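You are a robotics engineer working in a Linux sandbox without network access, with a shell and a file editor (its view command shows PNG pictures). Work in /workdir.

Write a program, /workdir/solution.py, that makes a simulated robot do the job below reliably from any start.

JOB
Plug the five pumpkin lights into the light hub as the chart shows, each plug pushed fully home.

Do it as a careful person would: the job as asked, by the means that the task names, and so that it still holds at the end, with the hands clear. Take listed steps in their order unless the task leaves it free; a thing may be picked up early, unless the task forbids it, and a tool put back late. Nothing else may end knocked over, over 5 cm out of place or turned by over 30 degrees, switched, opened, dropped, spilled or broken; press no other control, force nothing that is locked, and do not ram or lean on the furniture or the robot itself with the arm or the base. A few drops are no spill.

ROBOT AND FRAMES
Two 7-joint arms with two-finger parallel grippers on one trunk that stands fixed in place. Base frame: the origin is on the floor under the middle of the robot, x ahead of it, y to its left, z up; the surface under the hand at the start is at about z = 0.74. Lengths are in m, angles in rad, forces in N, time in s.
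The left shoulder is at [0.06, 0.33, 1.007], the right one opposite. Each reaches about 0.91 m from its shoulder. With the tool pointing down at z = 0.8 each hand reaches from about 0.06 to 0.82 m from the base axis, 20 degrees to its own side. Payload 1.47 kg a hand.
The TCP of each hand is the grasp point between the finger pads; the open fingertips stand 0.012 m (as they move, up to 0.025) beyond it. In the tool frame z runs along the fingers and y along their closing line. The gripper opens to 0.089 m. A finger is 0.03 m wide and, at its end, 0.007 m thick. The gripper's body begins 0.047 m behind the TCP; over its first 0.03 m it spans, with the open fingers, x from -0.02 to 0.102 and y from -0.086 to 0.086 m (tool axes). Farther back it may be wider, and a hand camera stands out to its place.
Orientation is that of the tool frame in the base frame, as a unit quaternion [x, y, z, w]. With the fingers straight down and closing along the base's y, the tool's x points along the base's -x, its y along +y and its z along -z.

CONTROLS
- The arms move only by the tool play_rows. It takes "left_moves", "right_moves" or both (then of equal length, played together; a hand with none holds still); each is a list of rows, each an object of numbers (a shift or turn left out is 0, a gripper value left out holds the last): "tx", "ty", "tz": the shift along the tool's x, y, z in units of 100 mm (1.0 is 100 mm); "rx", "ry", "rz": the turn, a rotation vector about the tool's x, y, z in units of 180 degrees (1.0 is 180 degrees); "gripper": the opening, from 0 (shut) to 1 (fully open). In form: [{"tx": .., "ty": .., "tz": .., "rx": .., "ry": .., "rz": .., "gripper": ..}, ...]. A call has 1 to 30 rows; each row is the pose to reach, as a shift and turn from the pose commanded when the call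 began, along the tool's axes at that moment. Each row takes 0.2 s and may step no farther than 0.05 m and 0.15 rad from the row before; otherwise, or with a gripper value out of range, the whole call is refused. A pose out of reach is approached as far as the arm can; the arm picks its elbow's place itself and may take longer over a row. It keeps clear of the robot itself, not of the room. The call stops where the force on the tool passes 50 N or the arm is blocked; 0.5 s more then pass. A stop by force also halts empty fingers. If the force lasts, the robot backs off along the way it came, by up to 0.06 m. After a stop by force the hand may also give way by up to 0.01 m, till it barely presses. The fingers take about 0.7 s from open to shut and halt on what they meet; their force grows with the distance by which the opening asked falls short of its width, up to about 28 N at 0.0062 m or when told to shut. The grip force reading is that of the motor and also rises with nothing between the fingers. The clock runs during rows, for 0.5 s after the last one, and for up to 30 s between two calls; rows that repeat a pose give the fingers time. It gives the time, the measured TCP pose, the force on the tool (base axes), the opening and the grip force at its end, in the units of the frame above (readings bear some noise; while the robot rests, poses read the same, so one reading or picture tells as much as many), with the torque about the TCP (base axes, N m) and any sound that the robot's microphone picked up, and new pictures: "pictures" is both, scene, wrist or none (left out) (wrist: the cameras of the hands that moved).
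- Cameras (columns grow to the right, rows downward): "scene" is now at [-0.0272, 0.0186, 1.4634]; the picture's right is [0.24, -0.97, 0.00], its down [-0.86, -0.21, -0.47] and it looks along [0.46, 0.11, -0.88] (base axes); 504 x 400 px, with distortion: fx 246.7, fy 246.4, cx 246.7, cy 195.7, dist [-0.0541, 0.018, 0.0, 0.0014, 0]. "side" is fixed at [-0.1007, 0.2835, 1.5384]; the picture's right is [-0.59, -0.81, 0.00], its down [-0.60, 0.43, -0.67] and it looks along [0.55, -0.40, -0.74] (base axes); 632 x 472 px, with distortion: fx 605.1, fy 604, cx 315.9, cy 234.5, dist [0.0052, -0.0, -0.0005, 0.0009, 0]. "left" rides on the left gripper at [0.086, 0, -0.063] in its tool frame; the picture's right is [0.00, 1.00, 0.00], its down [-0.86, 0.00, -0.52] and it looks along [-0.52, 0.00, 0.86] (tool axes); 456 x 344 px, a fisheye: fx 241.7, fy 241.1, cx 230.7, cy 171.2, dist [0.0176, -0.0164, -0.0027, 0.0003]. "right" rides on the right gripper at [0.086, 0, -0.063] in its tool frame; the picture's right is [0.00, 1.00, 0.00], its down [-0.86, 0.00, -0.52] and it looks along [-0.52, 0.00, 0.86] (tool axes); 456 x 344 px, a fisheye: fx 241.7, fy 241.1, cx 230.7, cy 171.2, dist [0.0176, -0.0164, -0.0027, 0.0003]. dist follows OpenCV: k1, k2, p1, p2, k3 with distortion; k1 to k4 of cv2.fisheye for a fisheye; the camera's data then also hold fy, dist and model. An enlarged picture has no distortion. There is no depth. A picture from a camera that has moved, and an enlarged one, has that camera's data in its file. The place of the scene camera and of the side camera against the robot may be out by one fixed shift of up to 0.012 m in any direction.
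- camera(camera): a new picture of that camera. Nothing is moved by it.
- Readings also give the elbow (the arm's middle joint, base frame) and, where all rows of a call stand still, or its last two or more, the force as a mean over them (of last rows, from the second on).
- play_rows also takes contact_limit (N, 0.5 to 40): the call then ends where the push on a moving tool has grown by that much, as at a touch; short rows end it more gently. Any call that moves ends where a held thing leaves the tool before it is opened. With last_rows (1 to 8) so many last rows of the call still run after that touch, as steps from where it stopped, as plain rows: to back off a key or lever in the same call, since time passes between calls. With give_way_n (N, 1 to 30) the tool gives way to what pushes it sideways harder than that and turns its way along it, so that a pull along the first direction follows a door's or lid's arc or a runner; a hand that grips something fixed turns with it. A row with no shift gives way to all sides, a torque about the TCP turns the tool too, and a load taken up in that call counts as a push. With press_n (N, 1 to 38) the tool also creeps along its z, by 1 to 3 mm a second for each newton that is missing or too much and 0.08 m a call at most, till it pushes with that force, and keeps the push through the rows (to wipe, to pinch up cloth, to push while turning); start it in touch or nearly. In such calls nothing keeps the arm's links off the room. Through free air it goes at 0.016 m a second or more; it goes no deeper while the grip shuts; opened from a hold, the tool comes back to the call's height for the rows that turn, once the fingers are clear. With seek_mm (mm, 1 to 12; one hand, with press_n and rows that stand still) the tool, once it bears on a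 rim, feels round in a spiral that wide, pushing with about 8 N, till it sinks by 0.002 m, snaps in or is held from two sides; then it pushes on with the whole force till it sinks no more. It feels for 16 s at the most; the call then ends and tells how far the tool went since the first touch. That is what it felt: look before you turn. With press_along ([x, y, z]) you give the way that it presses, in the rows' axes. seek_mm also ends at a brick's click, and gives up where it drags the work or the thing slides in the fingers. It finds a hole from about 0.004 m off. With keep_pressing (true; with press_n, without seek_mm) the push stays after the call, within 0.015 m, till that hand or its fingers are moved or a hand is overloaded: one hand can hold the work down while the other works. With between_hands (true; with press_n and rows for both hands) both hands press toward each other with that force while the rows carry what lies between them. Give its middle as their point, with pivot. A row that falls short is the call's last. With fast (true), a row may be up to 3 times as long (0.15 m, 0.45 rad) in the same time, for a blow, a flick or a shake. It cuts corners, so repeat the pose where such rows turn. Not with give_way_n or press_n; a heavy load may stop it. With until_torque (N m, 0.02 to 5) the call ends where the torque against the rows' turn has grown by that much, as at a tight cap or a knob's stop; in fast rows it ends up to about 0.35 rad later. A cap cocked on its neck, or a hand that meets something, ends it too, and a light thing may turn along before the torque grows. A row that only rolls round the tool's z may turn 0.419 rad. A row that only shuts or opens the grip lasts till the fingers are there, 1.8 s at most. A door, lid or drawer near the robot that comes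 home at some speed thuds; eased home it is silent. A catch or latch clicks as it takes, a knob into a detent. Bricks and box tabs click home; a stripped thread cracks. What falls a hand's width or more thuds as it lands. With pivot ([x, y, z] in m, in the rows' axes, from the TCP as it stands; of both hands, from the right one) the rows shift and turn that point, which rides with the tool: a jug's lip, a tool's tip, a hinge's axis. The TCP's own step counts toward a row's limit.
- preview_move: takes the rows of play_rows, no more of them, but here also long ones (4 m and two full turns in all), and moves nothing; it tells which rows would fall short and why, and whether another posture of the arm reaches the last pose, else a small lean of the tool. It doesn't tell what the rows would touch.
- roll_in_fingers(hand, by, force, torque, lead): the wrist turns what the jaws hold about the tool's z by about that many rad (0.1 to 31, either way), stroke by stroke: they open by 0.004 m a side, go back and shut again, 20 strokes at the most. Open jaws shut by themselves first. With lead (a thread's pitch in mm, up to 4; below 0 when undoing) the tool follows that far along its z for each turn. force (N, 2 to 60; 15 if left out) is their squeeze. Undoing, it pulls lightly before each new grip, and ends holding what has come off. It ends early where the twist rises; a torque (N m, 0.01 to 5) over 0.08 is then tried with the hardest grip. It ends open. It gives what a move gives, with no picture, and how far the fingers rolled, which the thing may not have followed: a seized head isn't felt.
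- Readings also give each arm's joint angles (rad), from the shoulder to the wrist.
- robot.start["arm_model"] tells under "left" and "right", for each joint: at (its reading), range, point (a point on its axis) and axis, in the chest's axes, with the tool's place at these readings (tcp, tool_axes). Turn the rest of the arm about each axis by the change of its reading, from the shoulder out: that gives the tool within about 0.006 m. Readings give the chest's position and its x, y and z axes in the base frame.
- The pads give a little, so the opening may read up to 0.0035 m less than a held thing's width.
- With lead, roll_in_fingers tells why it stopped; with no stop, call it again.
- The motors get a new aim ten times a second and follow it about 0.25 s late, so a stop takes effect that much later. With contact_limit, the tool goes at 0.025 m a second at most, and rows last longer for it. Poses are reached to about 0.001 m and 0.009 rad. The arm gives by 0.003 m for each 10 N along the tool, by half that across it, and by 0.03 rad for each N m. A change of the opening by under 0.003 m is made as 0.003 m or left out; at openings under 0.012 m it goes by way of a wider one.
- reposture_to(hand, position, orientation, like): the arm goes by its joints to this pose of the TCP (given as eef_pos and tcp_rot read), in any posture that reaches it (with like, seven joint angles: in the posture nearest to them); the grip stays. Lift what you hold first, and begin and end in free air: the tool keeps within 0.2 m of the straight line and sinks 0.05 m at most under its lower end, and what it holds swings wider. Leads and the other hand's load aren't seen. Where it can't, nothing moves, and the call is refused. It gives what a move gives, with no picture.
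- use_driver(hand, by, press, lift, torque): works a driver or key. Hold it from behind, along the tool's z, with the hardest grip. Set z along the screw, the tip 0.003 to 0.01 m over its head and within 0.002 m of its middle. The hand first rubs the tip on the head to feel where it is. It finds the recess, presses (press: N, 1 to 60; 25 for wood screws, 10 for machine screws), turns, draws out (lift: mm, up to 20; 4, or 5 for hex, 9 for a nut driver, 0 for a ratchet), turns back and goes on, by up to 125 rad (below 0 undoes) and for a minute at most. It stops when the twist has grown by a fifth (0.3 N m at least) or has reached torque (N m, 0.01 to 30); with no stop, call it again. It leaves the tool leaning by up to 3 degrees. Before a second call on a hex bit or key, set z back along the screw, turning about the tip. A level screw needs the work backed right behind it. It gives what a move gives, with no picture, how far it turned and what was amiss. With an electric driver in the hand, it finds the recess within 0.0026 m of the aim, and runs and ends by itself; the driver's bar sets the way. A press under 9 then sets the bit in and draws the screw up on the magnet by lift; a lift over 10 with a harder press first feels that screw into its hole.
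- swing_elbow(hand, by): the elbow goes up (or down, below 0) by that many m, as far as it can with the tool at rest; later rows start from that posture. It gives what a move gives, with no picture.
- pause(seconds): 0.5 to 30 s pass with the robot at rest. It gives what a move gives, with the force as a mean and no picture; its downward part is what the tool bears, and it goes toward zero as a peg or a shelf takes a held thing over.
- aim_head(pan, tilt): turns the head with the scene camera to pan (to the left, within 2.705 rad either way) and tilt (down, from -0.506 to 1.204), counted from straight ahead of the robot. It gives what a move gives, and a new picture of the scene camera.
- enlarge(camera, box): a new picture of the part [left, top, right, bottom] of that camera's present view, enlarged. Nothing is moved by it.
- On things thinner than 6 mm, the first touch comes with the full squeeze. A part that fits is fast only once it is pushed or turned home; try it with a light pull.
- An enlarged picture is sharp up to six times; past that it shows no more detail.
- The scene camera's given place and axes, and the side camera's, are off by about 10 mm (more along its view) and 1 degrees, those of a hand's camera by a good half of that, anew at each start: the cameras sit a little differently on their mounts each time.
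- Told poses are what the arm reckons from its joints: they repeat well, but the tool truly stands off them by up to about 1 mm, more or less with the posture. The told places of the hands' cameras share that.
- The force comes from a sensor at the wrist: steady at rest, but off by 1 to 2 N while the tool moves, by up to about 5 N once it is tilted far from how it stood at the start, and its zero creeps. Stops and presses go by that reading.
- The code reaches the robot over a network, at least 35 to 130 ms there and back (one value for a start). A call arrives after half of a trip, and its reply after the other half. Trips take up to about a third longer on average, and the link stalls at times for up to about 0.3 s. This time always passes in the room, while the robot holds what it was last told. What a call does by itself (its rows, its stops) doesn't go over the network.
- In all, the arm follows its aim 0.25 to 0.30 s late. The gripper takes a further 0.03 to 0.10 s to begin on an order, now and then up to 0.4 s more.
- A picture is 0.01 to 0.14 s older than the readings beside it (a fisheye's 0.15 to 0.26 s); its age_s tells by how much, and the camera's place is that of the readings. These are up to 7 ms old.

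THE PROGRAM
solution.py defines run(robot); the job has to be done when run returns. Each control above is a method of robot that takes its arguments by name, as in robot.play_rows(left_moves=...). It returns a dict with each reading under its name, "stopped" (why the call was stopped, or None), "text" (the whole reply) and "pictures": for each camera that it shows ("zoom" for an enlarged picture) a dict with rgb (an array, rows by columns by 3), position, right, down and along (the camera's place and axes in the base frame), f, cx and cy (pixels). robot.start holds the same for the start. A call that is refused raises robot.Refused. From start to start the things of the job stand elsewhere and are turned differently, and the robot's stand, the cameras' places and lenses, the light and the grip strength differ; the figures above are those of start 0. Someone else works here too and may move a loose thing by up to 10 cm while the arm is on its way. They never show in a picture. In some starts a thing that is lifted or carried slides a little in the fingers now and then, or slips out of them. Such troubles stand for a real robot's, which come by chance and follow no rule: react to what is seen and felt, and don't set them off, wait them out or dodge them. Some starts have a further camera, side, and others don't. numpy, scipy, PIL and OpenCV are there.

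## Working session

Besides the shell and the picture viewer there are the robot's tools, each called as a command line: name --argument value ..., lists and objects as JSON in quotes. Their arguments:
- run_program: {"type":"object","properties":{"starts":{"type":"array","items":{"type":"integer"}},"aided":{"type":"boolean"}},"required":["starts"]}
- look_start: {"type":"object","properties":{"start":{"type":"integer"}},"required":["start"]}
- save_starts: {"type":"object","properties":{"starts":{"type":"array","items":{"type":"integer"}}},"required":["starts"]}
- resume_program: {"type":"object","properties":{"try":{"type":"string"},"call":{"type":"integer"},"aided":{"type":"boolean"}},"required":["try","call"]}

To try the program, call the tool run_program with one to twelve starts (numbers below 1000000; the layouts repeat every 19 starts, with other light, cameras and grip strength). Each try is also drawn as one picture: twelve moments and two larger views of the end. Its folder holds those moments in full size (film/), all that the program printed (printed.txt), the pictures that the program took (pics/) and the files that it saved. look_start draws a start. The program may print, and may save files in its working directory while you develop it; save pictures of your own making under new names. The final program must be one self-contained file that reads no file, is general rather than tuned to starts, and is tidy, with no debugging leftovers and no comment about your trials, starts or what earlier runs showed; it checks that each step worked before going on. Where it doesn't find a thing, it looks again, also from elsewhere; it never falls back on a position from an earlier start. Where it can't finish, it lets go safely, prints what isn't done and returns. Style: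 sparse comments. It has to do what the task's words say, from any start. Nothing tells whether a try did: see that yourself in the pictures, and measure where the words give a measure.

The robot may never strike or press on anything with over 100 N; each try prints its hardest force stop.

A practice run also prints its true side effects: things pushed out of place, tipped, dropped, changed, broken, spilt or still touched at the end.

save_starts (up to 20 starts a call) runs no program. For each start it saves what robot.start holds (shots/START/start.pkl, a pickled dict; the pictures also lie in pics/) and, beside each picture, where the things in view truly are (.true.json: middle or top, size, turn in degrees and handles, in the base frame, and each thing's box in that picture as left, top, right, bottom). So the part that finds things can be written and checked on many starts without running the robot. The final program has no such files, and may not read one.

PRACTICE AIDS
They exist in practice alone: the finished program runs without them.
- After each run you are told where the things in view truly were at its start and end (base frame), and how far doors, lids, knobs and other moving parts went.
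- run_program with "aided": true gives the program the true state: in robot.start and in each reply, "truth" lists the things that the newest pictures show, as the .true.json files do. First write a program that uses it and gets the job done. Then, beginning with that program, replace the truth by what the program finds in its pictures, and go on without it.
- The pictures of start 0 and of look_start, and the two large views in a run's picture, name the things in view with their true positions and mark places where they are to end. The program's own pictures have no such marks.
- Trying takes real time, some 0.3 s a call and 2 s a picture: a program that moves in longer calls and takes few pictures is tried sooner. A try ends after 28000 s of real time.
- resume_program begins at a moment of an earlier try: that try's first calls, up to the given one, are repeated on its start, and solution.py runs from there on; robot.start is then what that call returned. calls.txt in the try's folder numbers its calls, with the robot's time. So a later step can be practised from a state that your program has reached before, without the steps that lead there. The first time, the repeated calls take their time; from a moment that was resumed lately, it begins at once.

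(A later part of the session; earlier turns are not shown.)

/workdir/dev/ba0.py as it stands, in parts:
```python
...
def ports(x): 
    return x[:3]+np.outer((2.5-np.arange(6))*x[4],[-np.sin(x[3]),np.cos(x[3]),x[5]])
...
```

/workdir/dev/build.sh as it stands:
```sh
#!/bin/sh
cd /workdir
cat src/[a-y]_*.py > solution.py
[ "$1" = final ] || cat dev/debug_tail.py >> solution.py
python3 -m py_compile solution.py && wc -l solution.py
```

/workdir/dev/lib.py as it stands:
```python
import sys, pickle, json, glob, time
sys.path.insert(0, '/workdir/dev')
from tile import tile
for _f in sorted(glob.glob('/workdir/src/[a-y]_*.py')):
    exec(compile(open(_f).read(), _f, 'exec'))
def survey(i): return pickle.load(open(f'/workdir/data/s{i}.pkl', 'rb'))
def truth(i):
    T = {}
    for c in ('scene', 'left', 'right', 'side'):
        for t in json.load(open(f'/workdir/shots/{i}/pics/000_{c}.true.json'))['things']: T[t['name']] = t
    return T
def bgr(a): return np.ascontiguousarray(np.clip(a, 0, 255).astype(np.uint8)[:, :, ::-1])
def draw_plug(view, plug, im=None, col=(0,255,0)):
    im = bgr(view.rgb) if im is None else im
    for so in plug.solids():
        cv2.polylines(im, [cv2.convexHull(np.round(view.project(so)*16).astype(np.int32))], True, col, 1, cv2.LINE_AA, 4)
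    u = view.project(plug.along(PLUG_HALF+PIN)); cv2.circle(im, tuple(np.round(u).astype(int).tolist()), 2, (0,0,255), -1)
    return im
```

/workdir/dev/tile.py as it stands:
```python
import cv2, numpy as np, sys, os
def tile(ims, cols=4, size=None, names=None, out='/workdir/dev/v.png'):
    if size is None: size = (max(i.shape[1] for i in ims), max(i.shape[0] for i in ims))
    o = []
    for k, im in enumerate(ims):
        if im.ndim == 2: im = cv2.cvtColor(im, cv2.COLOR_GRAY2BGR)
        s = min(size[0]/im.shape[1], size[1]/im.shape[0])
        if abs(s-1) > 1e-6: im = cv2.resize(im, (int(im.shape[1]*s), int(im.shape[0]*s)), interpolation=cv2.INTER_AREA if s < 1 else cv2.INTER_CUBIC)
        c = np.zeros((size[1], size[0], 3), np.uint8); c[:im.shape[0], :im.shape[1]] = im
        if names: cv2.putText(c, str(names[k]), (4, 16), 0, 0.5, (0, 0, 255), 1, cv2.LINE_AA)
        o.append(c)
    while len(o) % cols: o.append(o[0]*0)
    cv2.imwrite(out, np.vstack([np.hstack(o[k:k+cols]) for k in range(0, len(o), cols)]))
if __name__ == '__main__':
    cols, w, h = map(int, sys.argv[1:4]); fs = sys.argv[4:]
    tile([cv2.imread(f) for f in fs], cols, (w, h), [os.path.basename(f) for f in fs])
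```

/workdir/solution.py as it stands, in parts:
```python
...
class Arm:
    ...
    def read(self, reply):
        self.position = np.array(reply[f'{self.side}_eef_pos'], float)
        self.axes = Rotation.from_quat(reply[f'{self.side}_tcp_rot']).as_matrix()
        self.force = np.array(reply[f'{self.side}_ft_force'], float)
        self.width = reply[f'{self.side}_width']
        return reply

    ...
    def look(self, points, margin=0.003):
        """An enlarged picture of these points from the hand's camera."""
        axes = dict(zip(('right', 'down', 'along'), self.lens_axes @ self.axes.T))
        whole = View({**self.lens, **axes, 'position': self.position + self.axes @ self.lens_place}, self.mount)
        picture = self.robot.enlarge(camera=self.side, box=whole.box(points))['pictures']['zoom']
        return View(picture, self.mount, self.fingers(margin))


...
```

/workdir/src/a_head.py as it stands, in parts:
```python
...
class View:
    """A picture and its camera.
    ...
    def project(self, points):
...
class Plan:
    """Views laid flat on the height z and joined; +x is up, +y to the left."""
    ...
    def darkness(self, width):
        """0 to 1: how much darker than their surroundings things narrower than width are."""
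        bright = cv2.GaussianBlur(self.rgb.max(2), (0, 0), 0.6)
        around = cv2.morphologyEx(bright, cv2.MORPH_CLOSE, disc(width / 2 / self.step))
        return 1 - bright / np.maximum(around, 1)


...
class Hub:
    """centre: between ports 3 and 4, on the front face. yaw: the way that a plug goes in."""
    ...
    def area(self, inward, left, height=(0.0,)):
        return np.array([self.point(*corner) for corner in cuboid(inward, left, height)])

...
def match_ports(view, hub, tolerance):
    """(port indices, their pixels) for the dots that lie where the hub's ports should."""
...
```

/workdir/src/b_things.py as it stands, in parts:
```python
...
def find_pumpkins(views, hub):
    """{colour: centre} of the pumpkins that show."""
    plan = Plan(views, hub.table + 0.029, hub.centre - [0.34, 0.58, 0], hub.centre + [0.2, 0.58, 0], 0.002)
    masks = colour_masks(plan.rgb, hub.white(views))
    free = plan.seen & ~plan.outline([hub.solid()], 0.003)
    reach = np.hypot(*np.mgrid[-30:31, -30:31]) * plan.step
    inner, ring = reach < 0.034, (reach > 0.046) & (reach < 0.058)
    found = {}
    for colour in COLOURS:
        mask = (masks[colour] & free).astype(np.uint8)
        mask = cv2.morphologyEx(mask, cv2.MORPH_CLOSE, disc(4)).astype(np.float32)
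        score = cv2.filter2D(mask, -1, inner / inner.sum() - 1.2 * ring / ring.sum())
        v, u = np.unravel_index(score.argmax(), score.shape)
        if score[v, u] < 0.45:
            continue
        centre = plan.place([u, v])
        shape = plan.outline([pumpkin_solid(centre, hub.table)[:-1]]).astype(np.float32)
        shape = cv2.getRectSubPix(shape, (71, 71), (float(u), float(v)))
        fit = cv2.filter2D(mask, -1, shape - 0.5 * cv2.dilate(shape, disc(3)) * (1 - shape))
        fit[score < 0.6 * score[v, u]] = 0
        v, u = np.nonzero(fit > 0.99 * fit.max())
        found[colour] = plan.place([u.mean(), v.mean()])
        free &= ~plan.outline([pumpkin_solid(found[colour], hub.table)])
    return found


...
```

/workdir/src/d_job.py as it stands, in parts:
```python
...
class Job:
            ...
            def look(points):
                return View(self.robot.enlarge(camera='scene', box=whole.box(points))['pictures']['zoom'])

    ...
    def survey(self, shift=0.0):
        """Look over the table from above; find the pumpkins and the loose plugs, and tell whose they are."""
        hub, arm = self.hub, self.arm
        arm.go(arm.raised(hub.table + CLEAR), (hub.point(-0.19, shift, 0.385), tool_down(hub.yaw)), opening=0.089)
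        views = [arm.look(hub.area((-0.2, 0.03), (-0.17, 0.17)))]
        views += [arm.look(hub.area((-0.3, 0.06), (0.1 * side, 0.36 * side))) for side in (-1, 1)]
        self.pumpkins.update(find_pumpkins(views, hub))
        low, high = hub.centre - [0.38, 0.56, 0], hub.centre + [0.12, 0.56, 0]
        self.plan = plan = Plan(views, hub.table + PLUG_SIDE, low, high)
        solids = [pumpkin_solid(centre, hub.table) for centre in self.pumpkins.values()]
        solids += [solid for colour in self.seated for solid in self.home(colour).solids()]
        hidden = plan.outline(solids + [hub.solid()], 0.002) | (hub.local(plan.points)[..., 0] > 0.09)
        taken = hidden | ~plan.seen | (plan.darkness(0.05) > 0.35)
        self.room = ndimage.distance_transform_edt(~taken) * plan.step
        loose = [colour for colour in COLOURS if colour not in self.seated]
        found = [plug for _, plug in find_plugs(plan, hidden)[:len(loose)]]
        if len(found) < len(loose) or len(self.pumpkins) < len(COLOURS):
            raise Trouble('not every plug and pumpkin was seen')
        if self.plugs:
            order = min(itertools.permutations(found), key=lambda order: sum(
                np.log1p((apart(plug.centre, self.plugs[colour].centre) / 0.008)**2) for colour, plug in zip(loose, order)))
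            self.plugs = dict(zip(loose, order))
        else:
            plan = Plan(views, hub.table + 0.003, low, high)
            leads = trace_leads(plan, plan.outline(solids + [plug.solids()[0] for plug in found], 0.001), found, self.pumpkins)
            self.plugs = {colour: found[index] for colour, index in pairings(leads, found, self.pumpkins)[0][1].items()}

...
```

```bash
cd /workdir; cat runs/009_start5/log.txt | cut -c1-220; ls runs/009_start5/pics/*.png; python3 dev/tile.py 5 380 380 $(ls runs/009_start5/pics/*zoom.png)
```

```text
  #1 t2.9 l n11  [299.3, 520.4, 1079.6] [0.0, 0.0, 0.0] F[0.1, 0.0, 0.1] w0.0888 g0.1 
  #2 t6.3 r n13  [299.3, -520.0, 1079.5] [-0.1, -0.1, 0.0] F[-0.1, 0.3, 0.0] w0.0888 g0.0 
>find_hub_and_chart
  #3 aim_head {'pan': 0.0, 'tilt': 0.92}
  #4 enlarge {'camera': 'scene', 'box': [240, 138, 333, 220]}
  #5 enlarge {'camera': 'scene', 'box': [159, 138, 253, 220]}
  #6 enlarge {'camera': 'scene', 'box': [152, 65, 358, 159]}
<find_hub_and_chart 0.1s None
  #7 t11.8 r n16  [545.9, -27.8, 970.5] [0.3, -8.5, -0.0] F[-0.1, -0.2, 0.2] w0.0888 g0.1 
  #8 enlarge {'camera': 'right', 'box': [125, 134, 335, 184]}
>adjust 0.004
<adjust 0.0s n[6] [0.0, -0.4, 0.5] [0.01, -0.01, -0.01] hub [616.9, -23.6, 778.2] -0.22 miss 0.01
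  #9 t13.4 r n4  [547.3, -23.0, 864.8] [-0.2, -11.4, 0.1] F[-0.6, 0.1, 0.0] w0.0888 g0.0 
  #10 enlarge {'camera': 'right', 'box': [117, 199, 343, 223]}
>adjust 0.004
<adjust 0.0s n[6, 6] [0.3, 3.3, 2.6] [0.32, -0.43, 0.15] hub [619.9, -25.5, 777.8] -0.44 miss 0.12
  #11 t15.1 r n4  [488.7, -24.8, 854.6] [-0.5, -29.0, 0.0] F[0.1, -0.4, 0.1] w0.0888 g0.0 
  #12 enlarge {'camera': 'right', 'box': [135, 201, 330, 225]}
>adjust 0.004
<adjust 0.0s n[6, 6, 6] [0.3, 0.5, -0.3] [0.44, -0.74, 0.52] hub [615.5, -26.8, 777.7] -0.98 miss 0.25
  #13 t17.1 r n6  [515.1, -95.1, 870.1] [24.8, -17.2, -0.0] F[0.1, 0.1, 0.3] w0.0888 g0.1 
  #14 enlarge {'camera': 'right', 'box': [154, 190, 330, 240]}
>adjust 0.004
<adjust 0.0s n[6, 6, 6, 6] [7.8, -1.0, -0.4] [0.3, -0.74, 0.59] hub [615.0, -19.2, 777.1] -1.04 miss 0.25
  #15 t19.9 r n10  [516.8, 52.6, 869.0] [-35.5, -16.9, -0.4] F[0.0, 0.1, 0.1] w0.0888 g0.1 
  #16 enlarge {'camera': 'right', 'box': [156, 183, 322, 248]}
>adjust 0.004
<adjust 0.0s n[6, 6, 6, 6, 6] [6.3, -1.4, -0.4] [0.28, -0.59, 0.43] hub [614.8, -20.1, 776.9] -0.86 miss 0.27
  #17 t22.2 r n7  [444.4, -18.6, 938.1] [-1.1, -26.2, 0.3] F[0.4, 0.1, -0.1] w0.0888 g0.1 
  #18 enlarge {'camera': 'right', 'box': [155, 165, 304, 189]}
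>adjust 0.004
<adjust 0.0s n[6, 6, 6, 6, 6, 6] [3.0, -3.5, 1.1] [0.06, 0.02, 0.09] hub [614.7, -20.6, 775.2] -0.34 miss 0.51
  #19 t24.0 r n5  [495.1, -18.7, 867.0] [-0.0, 0.2, -0.2] F[0.0, -0.1, 0.5] w0.0888 g0.0 
  #20 enlarge {'camera': 'right', 'box': [130, 255, 323, 279]}
>adjust 0.004
<adjust 0.0s n[6, 6, 6, 6, 6, 6, 6] [0.8, -1.9, -1.5] [-0.08, 0.32, -0.34] hub [614.6, -21.3, 778.3] 0.31 miss 0.98
>survey
  #21 t26.6 r n9  [423.0, -22.4, 1125.9] [0.1, -0.1, 0.1] F[-0.2, 0.1, 0.1] w0.0888 g0.1 
  #22 enlarge {'camera': 'right', 'box': [141, 85, 317, 184]}
  #23 enlarge {'camera': 'right', 'box': [57, 30, 186, 195]}
  #24 enlarge {'camera': 'right', 'box': [271, 30, 401, 195]}
>find_plugs
<find_plugs 0.4s [0.88, 0.86, 0.85, 0.85, 0.84]
>pairings
<pairings 0.0s []
!survey IndexError('list index out of range')
runs/009_start5/pics/000_left.png
runs/009_start5/pics/000_right.png
runs/009_start5/pics/000_scene.png
runs/009_start5/pics/000_side.png
runs/009_start5/pics/004_scene.png
runs/009_start5/pics/005_zoom.png
runs/009_start5/pics/006_zoom.png
runs/009_start5/pics/007_zoom.png
runs/009_start5/pics/009_zoom.png
runs/009_start5/pics/012_zoom.png
runs/009_start5/pics/014_zoom.png
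runs/009_start5/pics/016_zoom.png
runs/009_start5/pics/019_zoom.png
runs/009_start5/pics/021_zoom.png
runs/009_start5/pics/023_zoom.png
runs/009_start5/pics/026_zoom.png
runs/009_start5/pics/027_zoom.png
runs/009_start5/pics/028_zoom.png
```

View /workdir/dev/v.png

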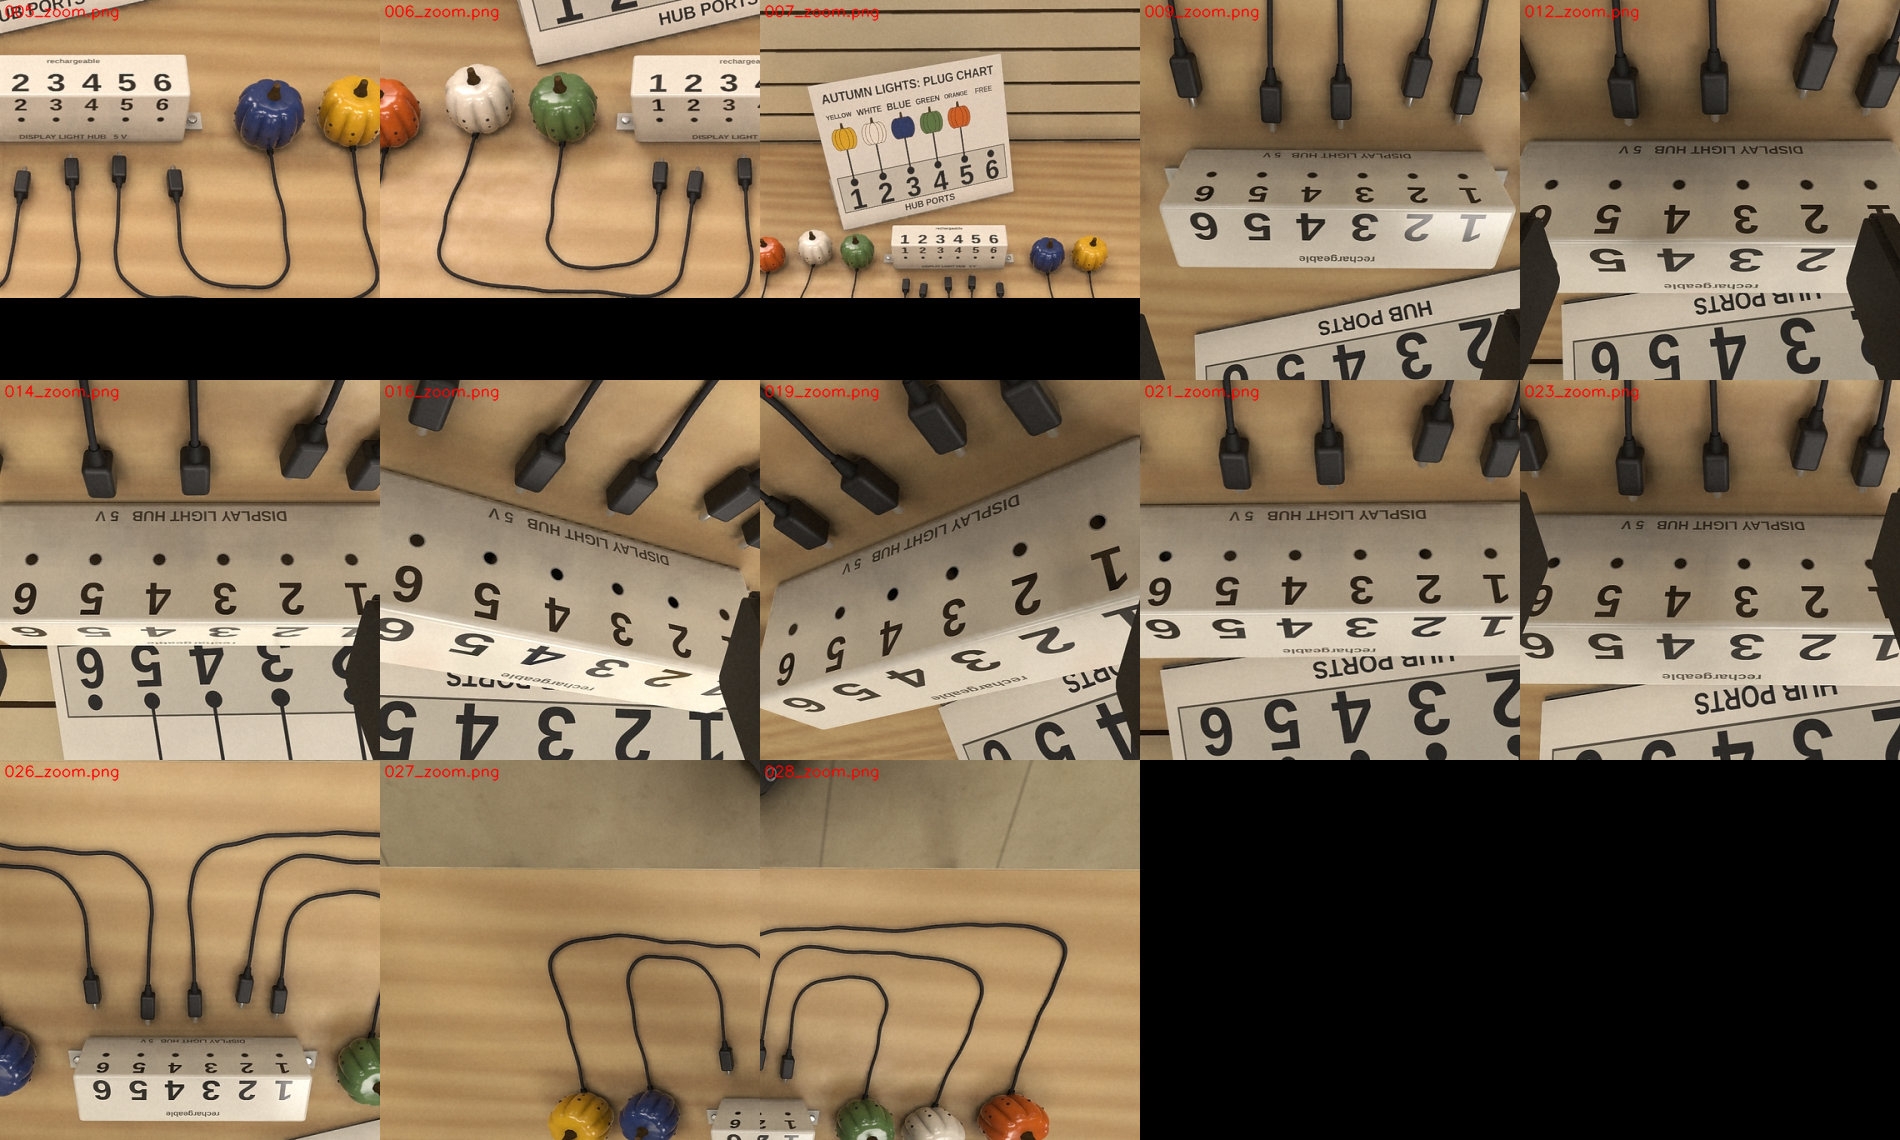

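```bash
cd /workdir; df -h . | tail -1; cat >> dev/lib.py <<'E'
def run_views(run):
    """{call number: View} of the hand's enlarged pictures in a run."""
    run = glob.glob(f'/workdir/runs/{run}*')[0]
    calls = [int(l.split()[0][1:]) for l in open(run + '/log.txt') if l.startswith('  #') and ' enlarge ' in l]
    out = {}
    for n, f in zip(calls, sorted(glob.glob(run + '/pics/*zoom.png'))):
        try: d = pickle.load(open(f'{run}/view{n:03d}.pkl', 'rb'))
        except FileNotFoundError: continue
        d['picture']['rgb'] = cv2.imread(f)[:, :, ::-1].copy()
        out[n] = View(d['picture'], d['mount'], d['screens']); out[n].info = d
    return out
def run_states(run):
    run = glob.glob(f'/workdir/runs/{run}*')[0]
    return [pickle.load(open(f, 'rb')) for f in sorted(glob.glob(run + '/state*.pkl'))]
E
cat > dev/t11.py <<'E'
from lib import *
V=run_views('009_start5')
hub=Hub([0.6148,-0.0201,0.7769],np.radians(-0.86))
m=np.r_[np.array([6.3,-1.4,-0.4])/1000,np.radians([0.28,-0.59,0.43])]
S=[]
for n in range(8,21,2):
    v=View(V[n].picture,m); p,px=match_ports(v,hub,0.014); S.append((v.picture,p,px)); print(n,v.focal,v.picture.get('age_s'),(px-v.project(hub.ports[p])).round(1).tolist())
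views=[View(V[n].picture,m,V[n].screens) for n in (22,23,24)]
print([v.focal for v in views])
plan=Plan(views,hub.table+0.003,hub.centre-[0.38,0.56,0],hub.centre+[0.12,0.56,0])
print(find_pumpkins(views,hub))
tile([bgr(plan.rgb),(plan.darkness(0.025)*255).astype(np.uint8)],1)
E
python3 dev/t11.py
```

```text
/dev/vda        252G  2.0G   80G   3% /
8 [488.8 488.8] 0.232 [[0.2, -0.1], [0.1, -0.1], [0.1, -0.1], [-0.1, -0.0], [-0.3, 0.1], [-0.5, 0.1]]
10 [445.8 445.8] 0.235 [[-0.4, -0.5], [-0.2, -0.4], [-0.2, -0.4], [-0.2, -0.3], [-0.4, -0.2], [-0.5, -0.2]]
12 [526.3 526.3] 0.229 [[0.4, 0.2], [0.4, 0.0], [0.4, -0.2], [0.4, -0.3], [0.4, -0.5], [0.4, -0.7]]
14 [581.3 581.3] 0.225 [[-0.3, -0.4], [-0.2, -0.2], [-0.0, -0.0], [0.0, 0.2], [-0.0, 0.3], [-0.0, 0.5]]
16 [615.9 615.9] 0.221 [[0.1, 0.2], [-0.0, 0.1], [-0.0, 0.0], [-0.1, 0.0], [-0.2, -0.0], [-0.1, -0.1]]
18 [715.9 715.9] 0.238 [[-2.3, -1.5], [-2.3, -1.6], [-2.2, -1.7], [-2.1, -1.9], [-2.2, -2.1], [-2.2, -2.2]]
20 [503.6 503.6] 0.232 [[-6.1, -5.5], [-2.6, -4.3], [-2.5, -3.8], [-2.5, -3.4], [-2.7, -2.9], [-2.5, -2.6]]
[array([573.1, 573.1]), array([475.2, 475.2]), array([480.5, 480.5])]
{'orange': array([0.6318, 0.3549, 0.7679]), 'white': array([0.3178, 0.3089, 0.7679]), 'green': array([0.6428, 0.1709, 0.7679]), 'blue': array([ 0.62950588, -0.23186471,  0.7679    ]), 'yellow': array([ 0.6268, -0.3196,  0.7679])}
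```

View /workdir/dev/v.png

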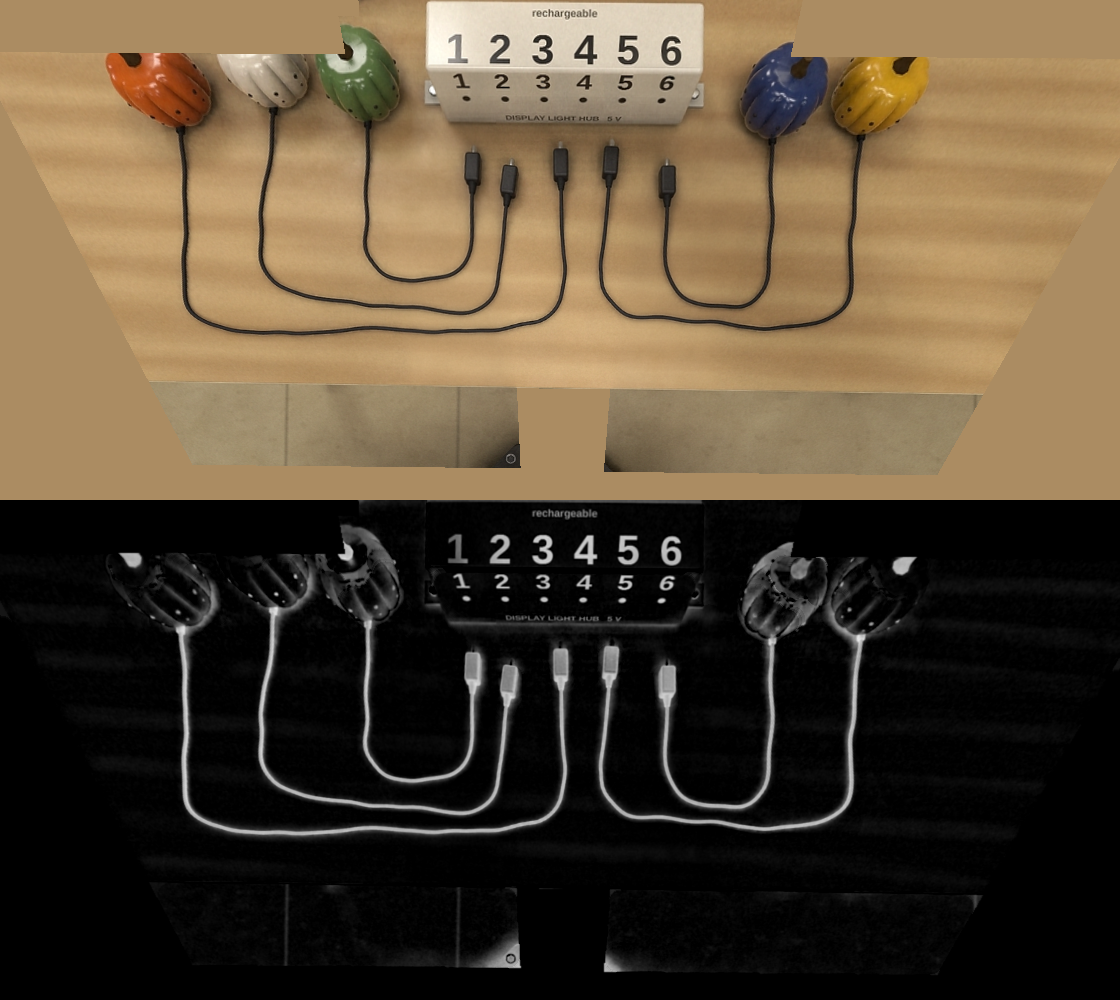

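```bash
cd /workdir; python3 - <<'E'
p='src/d_job.py'; s=open(p).read()
s=s.replace("views += [arm.look(hub.area((-0.3, 0.06), (0.1 * side, 0.36 * side))) for side in (-1, 1)]",
"views += [arm.look(hub.area((-0.24, 0.15), (0.12 * side, 0.36 * side))) for side in (-1, 1)]")
open(p,'w').write(s)
p='src/c_arm.py'; s=open(p).read()
s=s.replace('''        axes = dict(zip(('right', 'down', 'along'), self''','''        self.read(self.robot.pause(seconds=0.5))
        axes = dict(zip(('right', 'down', 'along'), self''')
open(p,'w').write(s)
p='src/b_things.py'; s=open(p).read()
s=s.replace("hub.centre - [0.34, 0.58, 0], hub.centre + [0.2, 0.58, 0], 0.002)","hub.centre - [0.28, 0.58, 0], hub.centre + [0.2, 0.58, 0], 0.002)")
s=s.replace('''        score = cv2.filter2D(mask, -1, inner / inner.sum() - 1.2 * ring / ring.sum())
''','''        score = cv2.filter2D(mask, -1, inner / inner.sum() - 1.2 * ring / ring.sum())
        score -= cv2.filter2D(1.0 - plan.seen, -1, 0.6 * ring / ring.sum())
''')
open(p,'w').write(s)
E
dev/build.sh
```

```text
919 solution.py
```

run_program --starts '[5]' --aided true

```text
start 5: the program ran to its end; ended at 169 s after 109 calls; force stops 0; side effects: none; picture: runs/010_start5/film.png
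truly, at the start (base frame, m): orange pumpkin lead middle [0.449, 0.185, 0.742]; orange pumpkin plug middle [0.57, -0.018, 0.747], turned -88.0 degrees; white pumpkin lead middle [0.479, 0.178, 0.742]; white pumpkin plug middle [0.553, 0.033, 0.747], turned -97.0 degrees; green pumpkin lead middle [0.507, 0.134, 0.743]; green pumpkin plug middle [0.565, 0.069, 0.747], turned -92.0 degrees; blue pumpkin lead middle [0.49, -0.186, 0.743]; blue pumpkin plug middle [0.554, -0.123, 0.747], turned -89.0 degrees; yellow pumpkin lead middle [0.467, -0.199, 0.742]; yellow pumpkin plug middle [0.573, -0.067, 0.747], turned -93.0 degrees; blue pumpkin light middle [0.63, -0.226, 0.776], turned -89.0 degrees; green pumpkin light middle [0.642, 0.174, 0.776], turned -92.0 degrees; white pumpkin light middle [0.654, 0.266, 0.776], turned -97.0 degrees; yellow pumpkin light middle [0.635, -0.315, 0.776], turned -93.0 degrees; orange pumpkin light middle [0.634, 0.363, 0.776], turned -88.0 degrees
truly, at the end (base frame, m): orange pumpkin lead middle [0.471, 0.158, 0.746]; orange pumpkin plug middle [0.6, -0.074, 0.779], turned -90.0 degrees; white pumpkin lead middle [0.5, 0.172, 0.75]; white pumpkin plug middle [0.6, 0.034, 0.779], turned -90.0 degrees; green pumpkin lead middle [0.507, 0.134, 0.743]; green pumpkin plug middle [0.565, 0.069, 0.747], turned -92.0 degrees; blue pumpkin lead middle [0.525, -0.112, 0.753]; blue pumpkin plug middle [0.596, -0.002, 0.778], turned -89.0 degrees; yellow pumpkin lead middle [0.467, -0.199, 0.742]; yellow pumpkin plug middle [0.573, -0.067, 0.747], turned -93.0 degrees; green pumpkin light middle [0.642, 0.174, 0.776], turned -92.0 degrees; white pumpkin light middle [0.654, 0.266, 0.776], turned -97.0 degrees; blue pumpkin light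 middle [0.63, -0.226, 0.776], turned -89.0 degrees; plug chart middle [0.887, 0.048, 0.873], turned -72.0 degrees; orange pumpkin light middle [0.634, 0.363, 0.776], turned -88.0 degrees; yellow pumpkin light middle [0.635, -0.315, 0.776], turned -93.0 degrees
the right arm stopped: the pose is out of reach
Not done: the right arm stopped: the pose is out of reach
```

```bash
cd /workdir; grep -v "pause\|enlarge" runs/010_start5/log.txt | cut -c1-260 | tail -n +18 | grep -v "^>adjust\|^>fit\|^>find"
```

```text
  #19 t24.2 r n10  [515.3, 49.3, 870.9] [-34.5, -17.7, -0.2] F[0.0, 0.0, 0.3] w0.0888 g0.0 
<adjust 0.0s n[6, 6, 6, 6, 6] [2.1, -1.0, -1.1] [-0.01, 0.19, -0.18] hub [614.8, -20.4, 778.8] 0.07 miss 0.18
  #22 t27.6 r n7  [445.1, -20.6, 940.5] [-0.1, -25.9, 0.2] F[-0.1, -0.2, -0.1] w0.0888 g0.1 
<adjust 0.0s n[6, 6, 6, 6, 6, 6] [2.3, -1.7, -0.7] [-0.09, 0.14, -0.16] hub [614.8, -20.4, 778.3] 0.05 miss 0.20
  #25 t30.5 r n5  [494.5, -20.3, 869.5] [0.0, 0.1, 0.0] F[0.2, 0.3, 0.3] w0.0888 g0.1 
<adjust 0.0s n[6, 6, 6, 6, 6, 6, 6] [2.1, -1.7, -1.0] [-0.12, 0.17, -0.19] hub [614.7, -20.4, 778.5] 0.09 miss 0.41
>survey
  #28 t34.2 r n9  [424.3, -20.3, 1126.5] [0.0, 0.0, 0.1] F[0.1, -0.1, 0.2] w0.0888 g0.1 
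<find_plugs 0.5s [0.86, 0.86, 0.85, 0.85, 0.84]
>pairings
<pairings 0.0s [104, 209, 213]
<survey 1.2s 
    orange [570.7, -18.4, 748.0] [4.0, 0.0, 0.0] true [0.57, -0.018, 0.747] -88.0
    white [552.7, 32.6, 748.0] [-4.0, 0.0, 0.0] true [0.553, 0.033, 0.747] -97.0
    green [564.7, 67.6, 748.0] [0.0, 0.0, 0.0] true [0.565, 0.069, 0.747] -92.0
    blue [554.7, -123.4, 748.0] [0.0, 0.0, 0.0] true [0.554, -0.123, 0.747] -89.0
    yellow [573.7, -67.4, 748.0] [-4.0, 0.0, 0.0] true [0.573, -0.067, 0.747] -93.0
    o[633.7, 362.6][-0.3, -0.4] w[657.4, 268.9][3.4, 2.9] g[643.7, 175.6][1.7, 1.6] b[635.3, -228.7][5.3, -2.7] y[635.4, -315.7][0.4, -0.7]
>touch_table
  #35 t42.0 r n11  [474.6, 9.4, 777.2] [-0.1, 0.1, -0.2] F[0.2, 0.0, 0.2] w0.0144 g0.0 
  #36 t45.5 r n21 {'contact_limit': 3} [474.4, 9.1, 765.2] [0.5, 0.1, -0.2] F[-0.2, -0.1, 0.5] w0.0144 g0.1 stopped in row 15 (right hand): the force on the tool changed by as much as was asked; the commanded pose now lies on the row's line, as far along as th
  #37 t47.0 r n4  [474.4, 8.3, 865.9] [0.5, 0.0, -0.2] F[0.0, 0.0, 0.1] w0.0144 g0.1 
<touch_table 0.0s 0.7401700106297767
<adjust 0.0s n[6, 6, 6, 6, 6, 6, 6] [2.1, -1.9, -0.8] [-0.11, 0.17, -0.19] hub [614.7, -20.4, 778.2] 0.09 miss 0.41
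>pick orange
  #38 t48.9 r n6  [564.7, -18.0, 814.5] [4.0, 0.1, 0.3] F[0.4, 0.2, 0.6] w0.0445 g0.0 
<fit_plug 0.0s [573.3, -18.2, 742.9] [1.7, 0.1, -0.0] from [570.7, -18.4, 748.0] [4.0, 0.0, 0.0] share 1.00
  #41 t51.2 r n2  [567.5, -18.2, 810.2] [1.8, 0.1, -0.2] F[0.1, -0.1, 0.2] w0.0275 g0.1 
  #42 t54.3 r n12 {'contact_limit': 5} [567.0, -17.8, 769.5] [1.3, -0.5, 0.5] F[-0.2, -0.2, 0.6] w0.0275 g0.1 
  #43 t55.8 r n2  [567.1, -17.8, 769.7] [1.3, -0.5, 0.5] F[-0.1, -0.1, 0.7] w0.0152 g28.4 
<pick 0.0s None
>plug_in orange
>carry
  #44 t58.8 r n12  [575.1, -74.8, 799.9] [0.1, -0.3, -0.1] F[-0.1, 0.1, 0.3] w0.0147 g28.4 
<carry 0.0s None
<fit_plug 0.0s [581.1, -75.9, 775.1] [0.1, 0.9, -0.1] from [581.3, -74.8, 777.9] [0.1, 0.1, -0.1] share 0.96
  #47 t62.8 r n9 {'contact_limit': 3} [590.4, -73.9, 800.2] [0.1, -0.3, -0.2] F[-0.6, 0.7, 0.0] w0.0147 g28.2 stopped in row 9 (right hand): the force on the tool changed by as much as was asked; the commanded pose now lies on the row's line, as far along as t
  #48 t80.2 r n15 {'press_n': 25, 'press_along': [-1.0, -0.0, 0.01], 'seek_mm': 4} [599.1, -74.1, 801.2] [0.2, 2.5, 0.3] F[-2.1, -0.3, 0.8] w0.0152 g28.0 stopped in row 15 (right hand): it sank and bears again, or is held from two sides; the commanded pose is 
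>let_go
  #49 t81.9 r n2  [599.1, -74.2, 801.2] [0.2, 2.4, 0.5] F[-0.3, 0.1, 0.0] w0.024 g0.2 
  #50 t83.4 r n4  [596.0, -74.6, 826.0] [0.2, 2.4, 0.5] F[-0.1, -0.1, -0.3] w0.024 g0.0 
<let_go 0.0s None
<plug_in 0.1s True
>gap orange
  #51 t84.4 r n2  [595.6, -73.7, 850.4] [0.2, 0.2, -0.2] F[0.1, 0.0, 0.1] w0.0499 g0.1 
<fit_plug 0.0s [604.5, -74.6, 772.8] [0.1, 0.0, 0.0] from [600.8, -74.4, 778.2] [0.1, 0.0, 0.0] share 1.00
<gap 0.0s (-0.0037332618951751817, 1.0)
>survey
  #54 t88.4 r n10  [422.8, -21.4, 1125.1] [0.3, -0.3, 0.1] F[0.1, 0.5, -0.1] w0.0888 g0.1 
<find_plugs 0.4s [0.85, 0.85, 0.85, 0.66]
<survey 0.9s 
    white [552.7, 31.6, 747.7] [-8.0, 0.0, 0.0] true [0.553, 0.033, 0.747] -97.0
    green [564.7, 67.6, 747.7] [0.0, 0.0, 0.0] true [0.565, 0.069, 0.747] -92.0
    blue [554.7, -123.4, 747.7] [0.0, 0.0, 0.0] true [0.554, -0.123, 0.747] -89.0
    yellow [572.7, -68.4, 747.7] [4.0, 0.0, 0.0] true [0.573, -0.067, 0.747] -93.0
    o[633.7, 362.6][-0.3, -0.4] w[657.4, 268.9][3.4, 2.9] g[643.7, 175.6][1.7, 1.6] b[635.3, -228.7][5.3, -2.7] y[634.7, -315.4][-0.3, -0.4]
>pick white
  #61 t95.8 r n11  [546.6, 32.3, 815.2] [-8.0, -0.1, -0.1] F[0.0, -0.2, 0.4] w0.0448 g0.1 
<fit_plug 0.0s [555.9, 31.6, 743.4] [-6.5, 0.2, -0.1] from [552.7, 31.6, 747.7] [-8.0, 0.0, 0.0] share 1.00
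  #64 t98.1 r n2  [550.0, 32.6, 809.8] [-6.8, 0.0, 0.0] F[-0.1, 0.3, 0.4] w0.028 g0.0 
  #65 t101.2 r n12 {'contact_limit': 5} [549.9, 31.7, 770.4] [-6.3, -0.0, -0.1] F[0.2, -0.3, 0.3] w0.028 g0.0 
  #66 t102.5 r n2  [549.8, 31.7, 770.5] [-6.3, -0.0, -0.1] F[0.1, -0.3, 0.3] w0.0152 g28.5 
<pick 0.0s None
>plug_in white
>carry
  #67 t104.9 r n9  [575.4, 33.6, 800.6] [0.1, 0.1, 0.0] F[0.2, -0.1, 0.2] w0.0152 g28.2 
<carry 0.0s None
<fit_plug 0.0s [581.3, 33.0, 774.4] [0.1, 0.2, 0.0] from [581.4, 33.6, 777.8] [0.1, 0.1, 0.0] share 1.00
  #70 t108.7 r n9 {'contact_limit': 3} [589.5, 33.9, 801.3] [0.2, 0.2, 0.0] F[-1.7, 0.9, 0.8] w0.0147 g27.6 
  #71 t112.2 r n15 {'press_n': 25, 'press_along': [-1.0, -0.0, -0.0], 'seek_mm': 4} [598.4, 34.4, 801.6] [0.1, 2.1, -1.1] F[-1.9, -0.7, 1.9] w0.0152 g27.9 stopped in row 15 (right hand): it sank and bears again, or is held from two sides; the commanded pose is
>let_go
  #72 t113.5 r n2  [598.3, 34.4, 801.5] [0.1, 2.1, -1.3] F[-0.1, -0.5, 0.5] w0.024 g0.1 
  #73 t115.0 r n4  [596.0, 34.4, 826.4] [0.1, 2.2, -1.1] F[0.6, -0.2, 0.1] w0.024 g0.1 
<let_go 0.0s None
<plug_in 0.0s True
>gap white
  #74 t116.0 r n2  [594.0, 34.3, 849.9] [0.1, 0.1, -0.1] F[0.1, 0.0, 0.2] w0.0499 g0.0 
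<fit_plug 0.0s [604.8, 33.5, 773.0] [0.1, 0.0, 0.0] from [600.6, 33.6, 778.2] [0.1, 0.0, 0.0] share 1.00
<gap 0.0s (-0.004130675073231895, 1.0)
>survey
  #77 t120.0 r n10  [423.6, -21.8, 1124.9] [0.1, -0.5, 0.2] F[-0.2, 0.0, 0.2] w0.0888 g0.1 
<find_plugs 0.3s [0.87, 0.86, 0.64]
<survey 0.8s 
    green [564.7, 67.6, 747.7] [0.0, 0.0, 0.0] true [0.565, 0.069, 0.747] -92.0
    blue [554.7, -123.4, 747.7] [0.0, 0.0, 0.0] true [0.554, -0.123, 0.747] -89.0
    yellow [573.7, -68.4, 747.7] [-4.0, 0.0, 0.0] true [0.573, -0.067, 0.747] -93.0
    o[633.7, 362.6][-0.3, -0.4] w[657.4, 268.9][3.4, 2.9] g[643.4, 174.9][1.4, 0.9] b[634.4, -228.3][4.4, -2.3] y[634.7, -316.4][-0.3, -1.4]
>pick blue
  #84 t127.3 r n11  [547.3, -124.1, 814.8] [0.0, 0.2, 0.0] F[-0.2, -0.2, 0.5] w0.0451 g0.0 
<fit_plug 0.0s [557.4, -123.6, 743.0] [0.9, 0.2, -0.1] from [554.7, -123.4, 747.7] [0.0, 0.0, 0.0] share 1.00
  #87 t129.6 r n2  [551.8, -123.7, 810.3] [0.7, 0.2, 0.0] F[0.3, 0.0, 0.3] w0.0285 g0.2 
  #88 t132.7 r n12 {'contact_limit': 5} [551.3, -123.6, 769.8] [1.1, -0.3, -0.0] F[0.2, 0.2, 0.0] w0.0285 g0.0 
  #89 t133.9 r n2  [551.3, -123.6, 769.9] [1.1, -0.3, -0.0] F[0.2, 0.1, 0.1] w0.0152 g28.3 
<pick 0.0s None
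>plug_in blue
>carry
  #90 t138.0 r n17  [575.0, -2.8, 799.8] [0.3, -0.5, -0.1] F[-0.3, 0.2, 0.2] w0.0152 g27.9 
<carry 0.0s None
<fit_plug 0.0s [581.1, -3.6, 775.1] [0.3, 0.7, -0.1] from [581.1, -2.8, 777.6] [0.3, -0.1, -0.1] share 1.00
  #93 t141.7 r n9 {'contact_limit': 3} [588.4, -2.0, 800.5] [-0.2, -0.1, -0.1] F[0.4, 0.5, 0.1] w0.0147 g28.2 stopped in row 9 (right hand): the force on the tool changed by as much as was asked; the commanded pose now lies on the row's line, as far along as t
  #94 t151.2 r n15 {'press_n': 25, 'press_along': [-1.0, 0.01, 0.0], 'seek_mm': 4} [597.7, -1.7, 803.8] [-0.2, 8.7, -0.8] F[-1.8, 0.1, 0.3] w0.0147 g27.7 stopped in row 15 (right hand): it sank and bears again, or is held from two sides; the commanded pose is 
>let_go
  #95 t152.9 r n2  [597.7, -1.7, 803.8] [-0.2, 8.7, -0.8] F[-0.2, 0.3, 0.4] w0.024 g0.1 
  #96 t154.3 r n4  [595.0, -1.6, 828.3] [-0.2, 8.7, -0.8] F[0.2, -0.1, 0.2] w0.024 g0.2 
<let_go 0.0s None
<plug_in 0.1s False
>gap blue
  #97 t155.6 r n3  [594.8, -2.2, 850.4] [-0.1, 0.2, 0.1] F[0.3, 0.1, 0.2] w0.0499 g0.1 
<fit_plug 0.0s [599.7, -2.5, 773.1] [0.1, 0.0, 0.0] from [600.7, -2.4, 778.2] [0.1, 0.0, 0.0] share 1.00
<gap 0.0s (0.0010174600841746317, 1.0)
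>survey
  #100 t159.7 r n10  [423.6, -21.3, 1124.6] [0.3, -0.2, -0.1] F[0.6, 0.2, 0.0] w0.0888 g0.0 
<find_plugs 0.3s [0.87, 0.64]
<survey 0.8s 
    green [564.7, 67.6, 747.7] [0.0, 0.0, 0.0] true [0.565, 0.069, 0.747] -92.0
    yellow [573.7, -68.4, 747.7] [-4.0, 0.0, 0.0] true [0.573, -0.067, 0.747] -93.0
    o[633.4, 362.9][-0.6, -0.1] w[657.4, 268.9][3.4, 2.9] g[643.4, 174.9][1.4, 0.9] b[633.7, -227.9][3.7, -1.9] y[634.7, -315.4][-0.3, -0.4]
>pick green
  #107 t166.5 r n11  [557.4, 65.9, 878.1] [-0.2, -0.2, -0.1] F[0.1, -0.4, 0.3] w0.0451 g0.0  right hand out of reach, approached as far as the arm can: row 8 (row 8: joint 1 at its end (1 is at the shoulder); short by 0.003 m and 0.0 rad)
!pick Trouble('the right arm stopped: the pose is out of reach')
>let_go
  #108 t168.0 r n2  [557.3, 65.9, 878.1] [-0.2, -0.2, 0.0] F[-0.1, 0.4, 0.2] w0.0243 g0.1 
  #109 t169.2 r n4  [556.5, 64.9, 895.3] [-0.2, -0.2, 0.0] F[0.2, 0.0, 0.4] w0.0243 g0.1  right hand out of reach, approached as far as the arm can: row 3 (row 3: joint 1 at its end (1 is at the shoulder); short by 0.008 m and 0.0 rad)
!let_go Trouble('the right arm stopped: the pose is out of reach')
```

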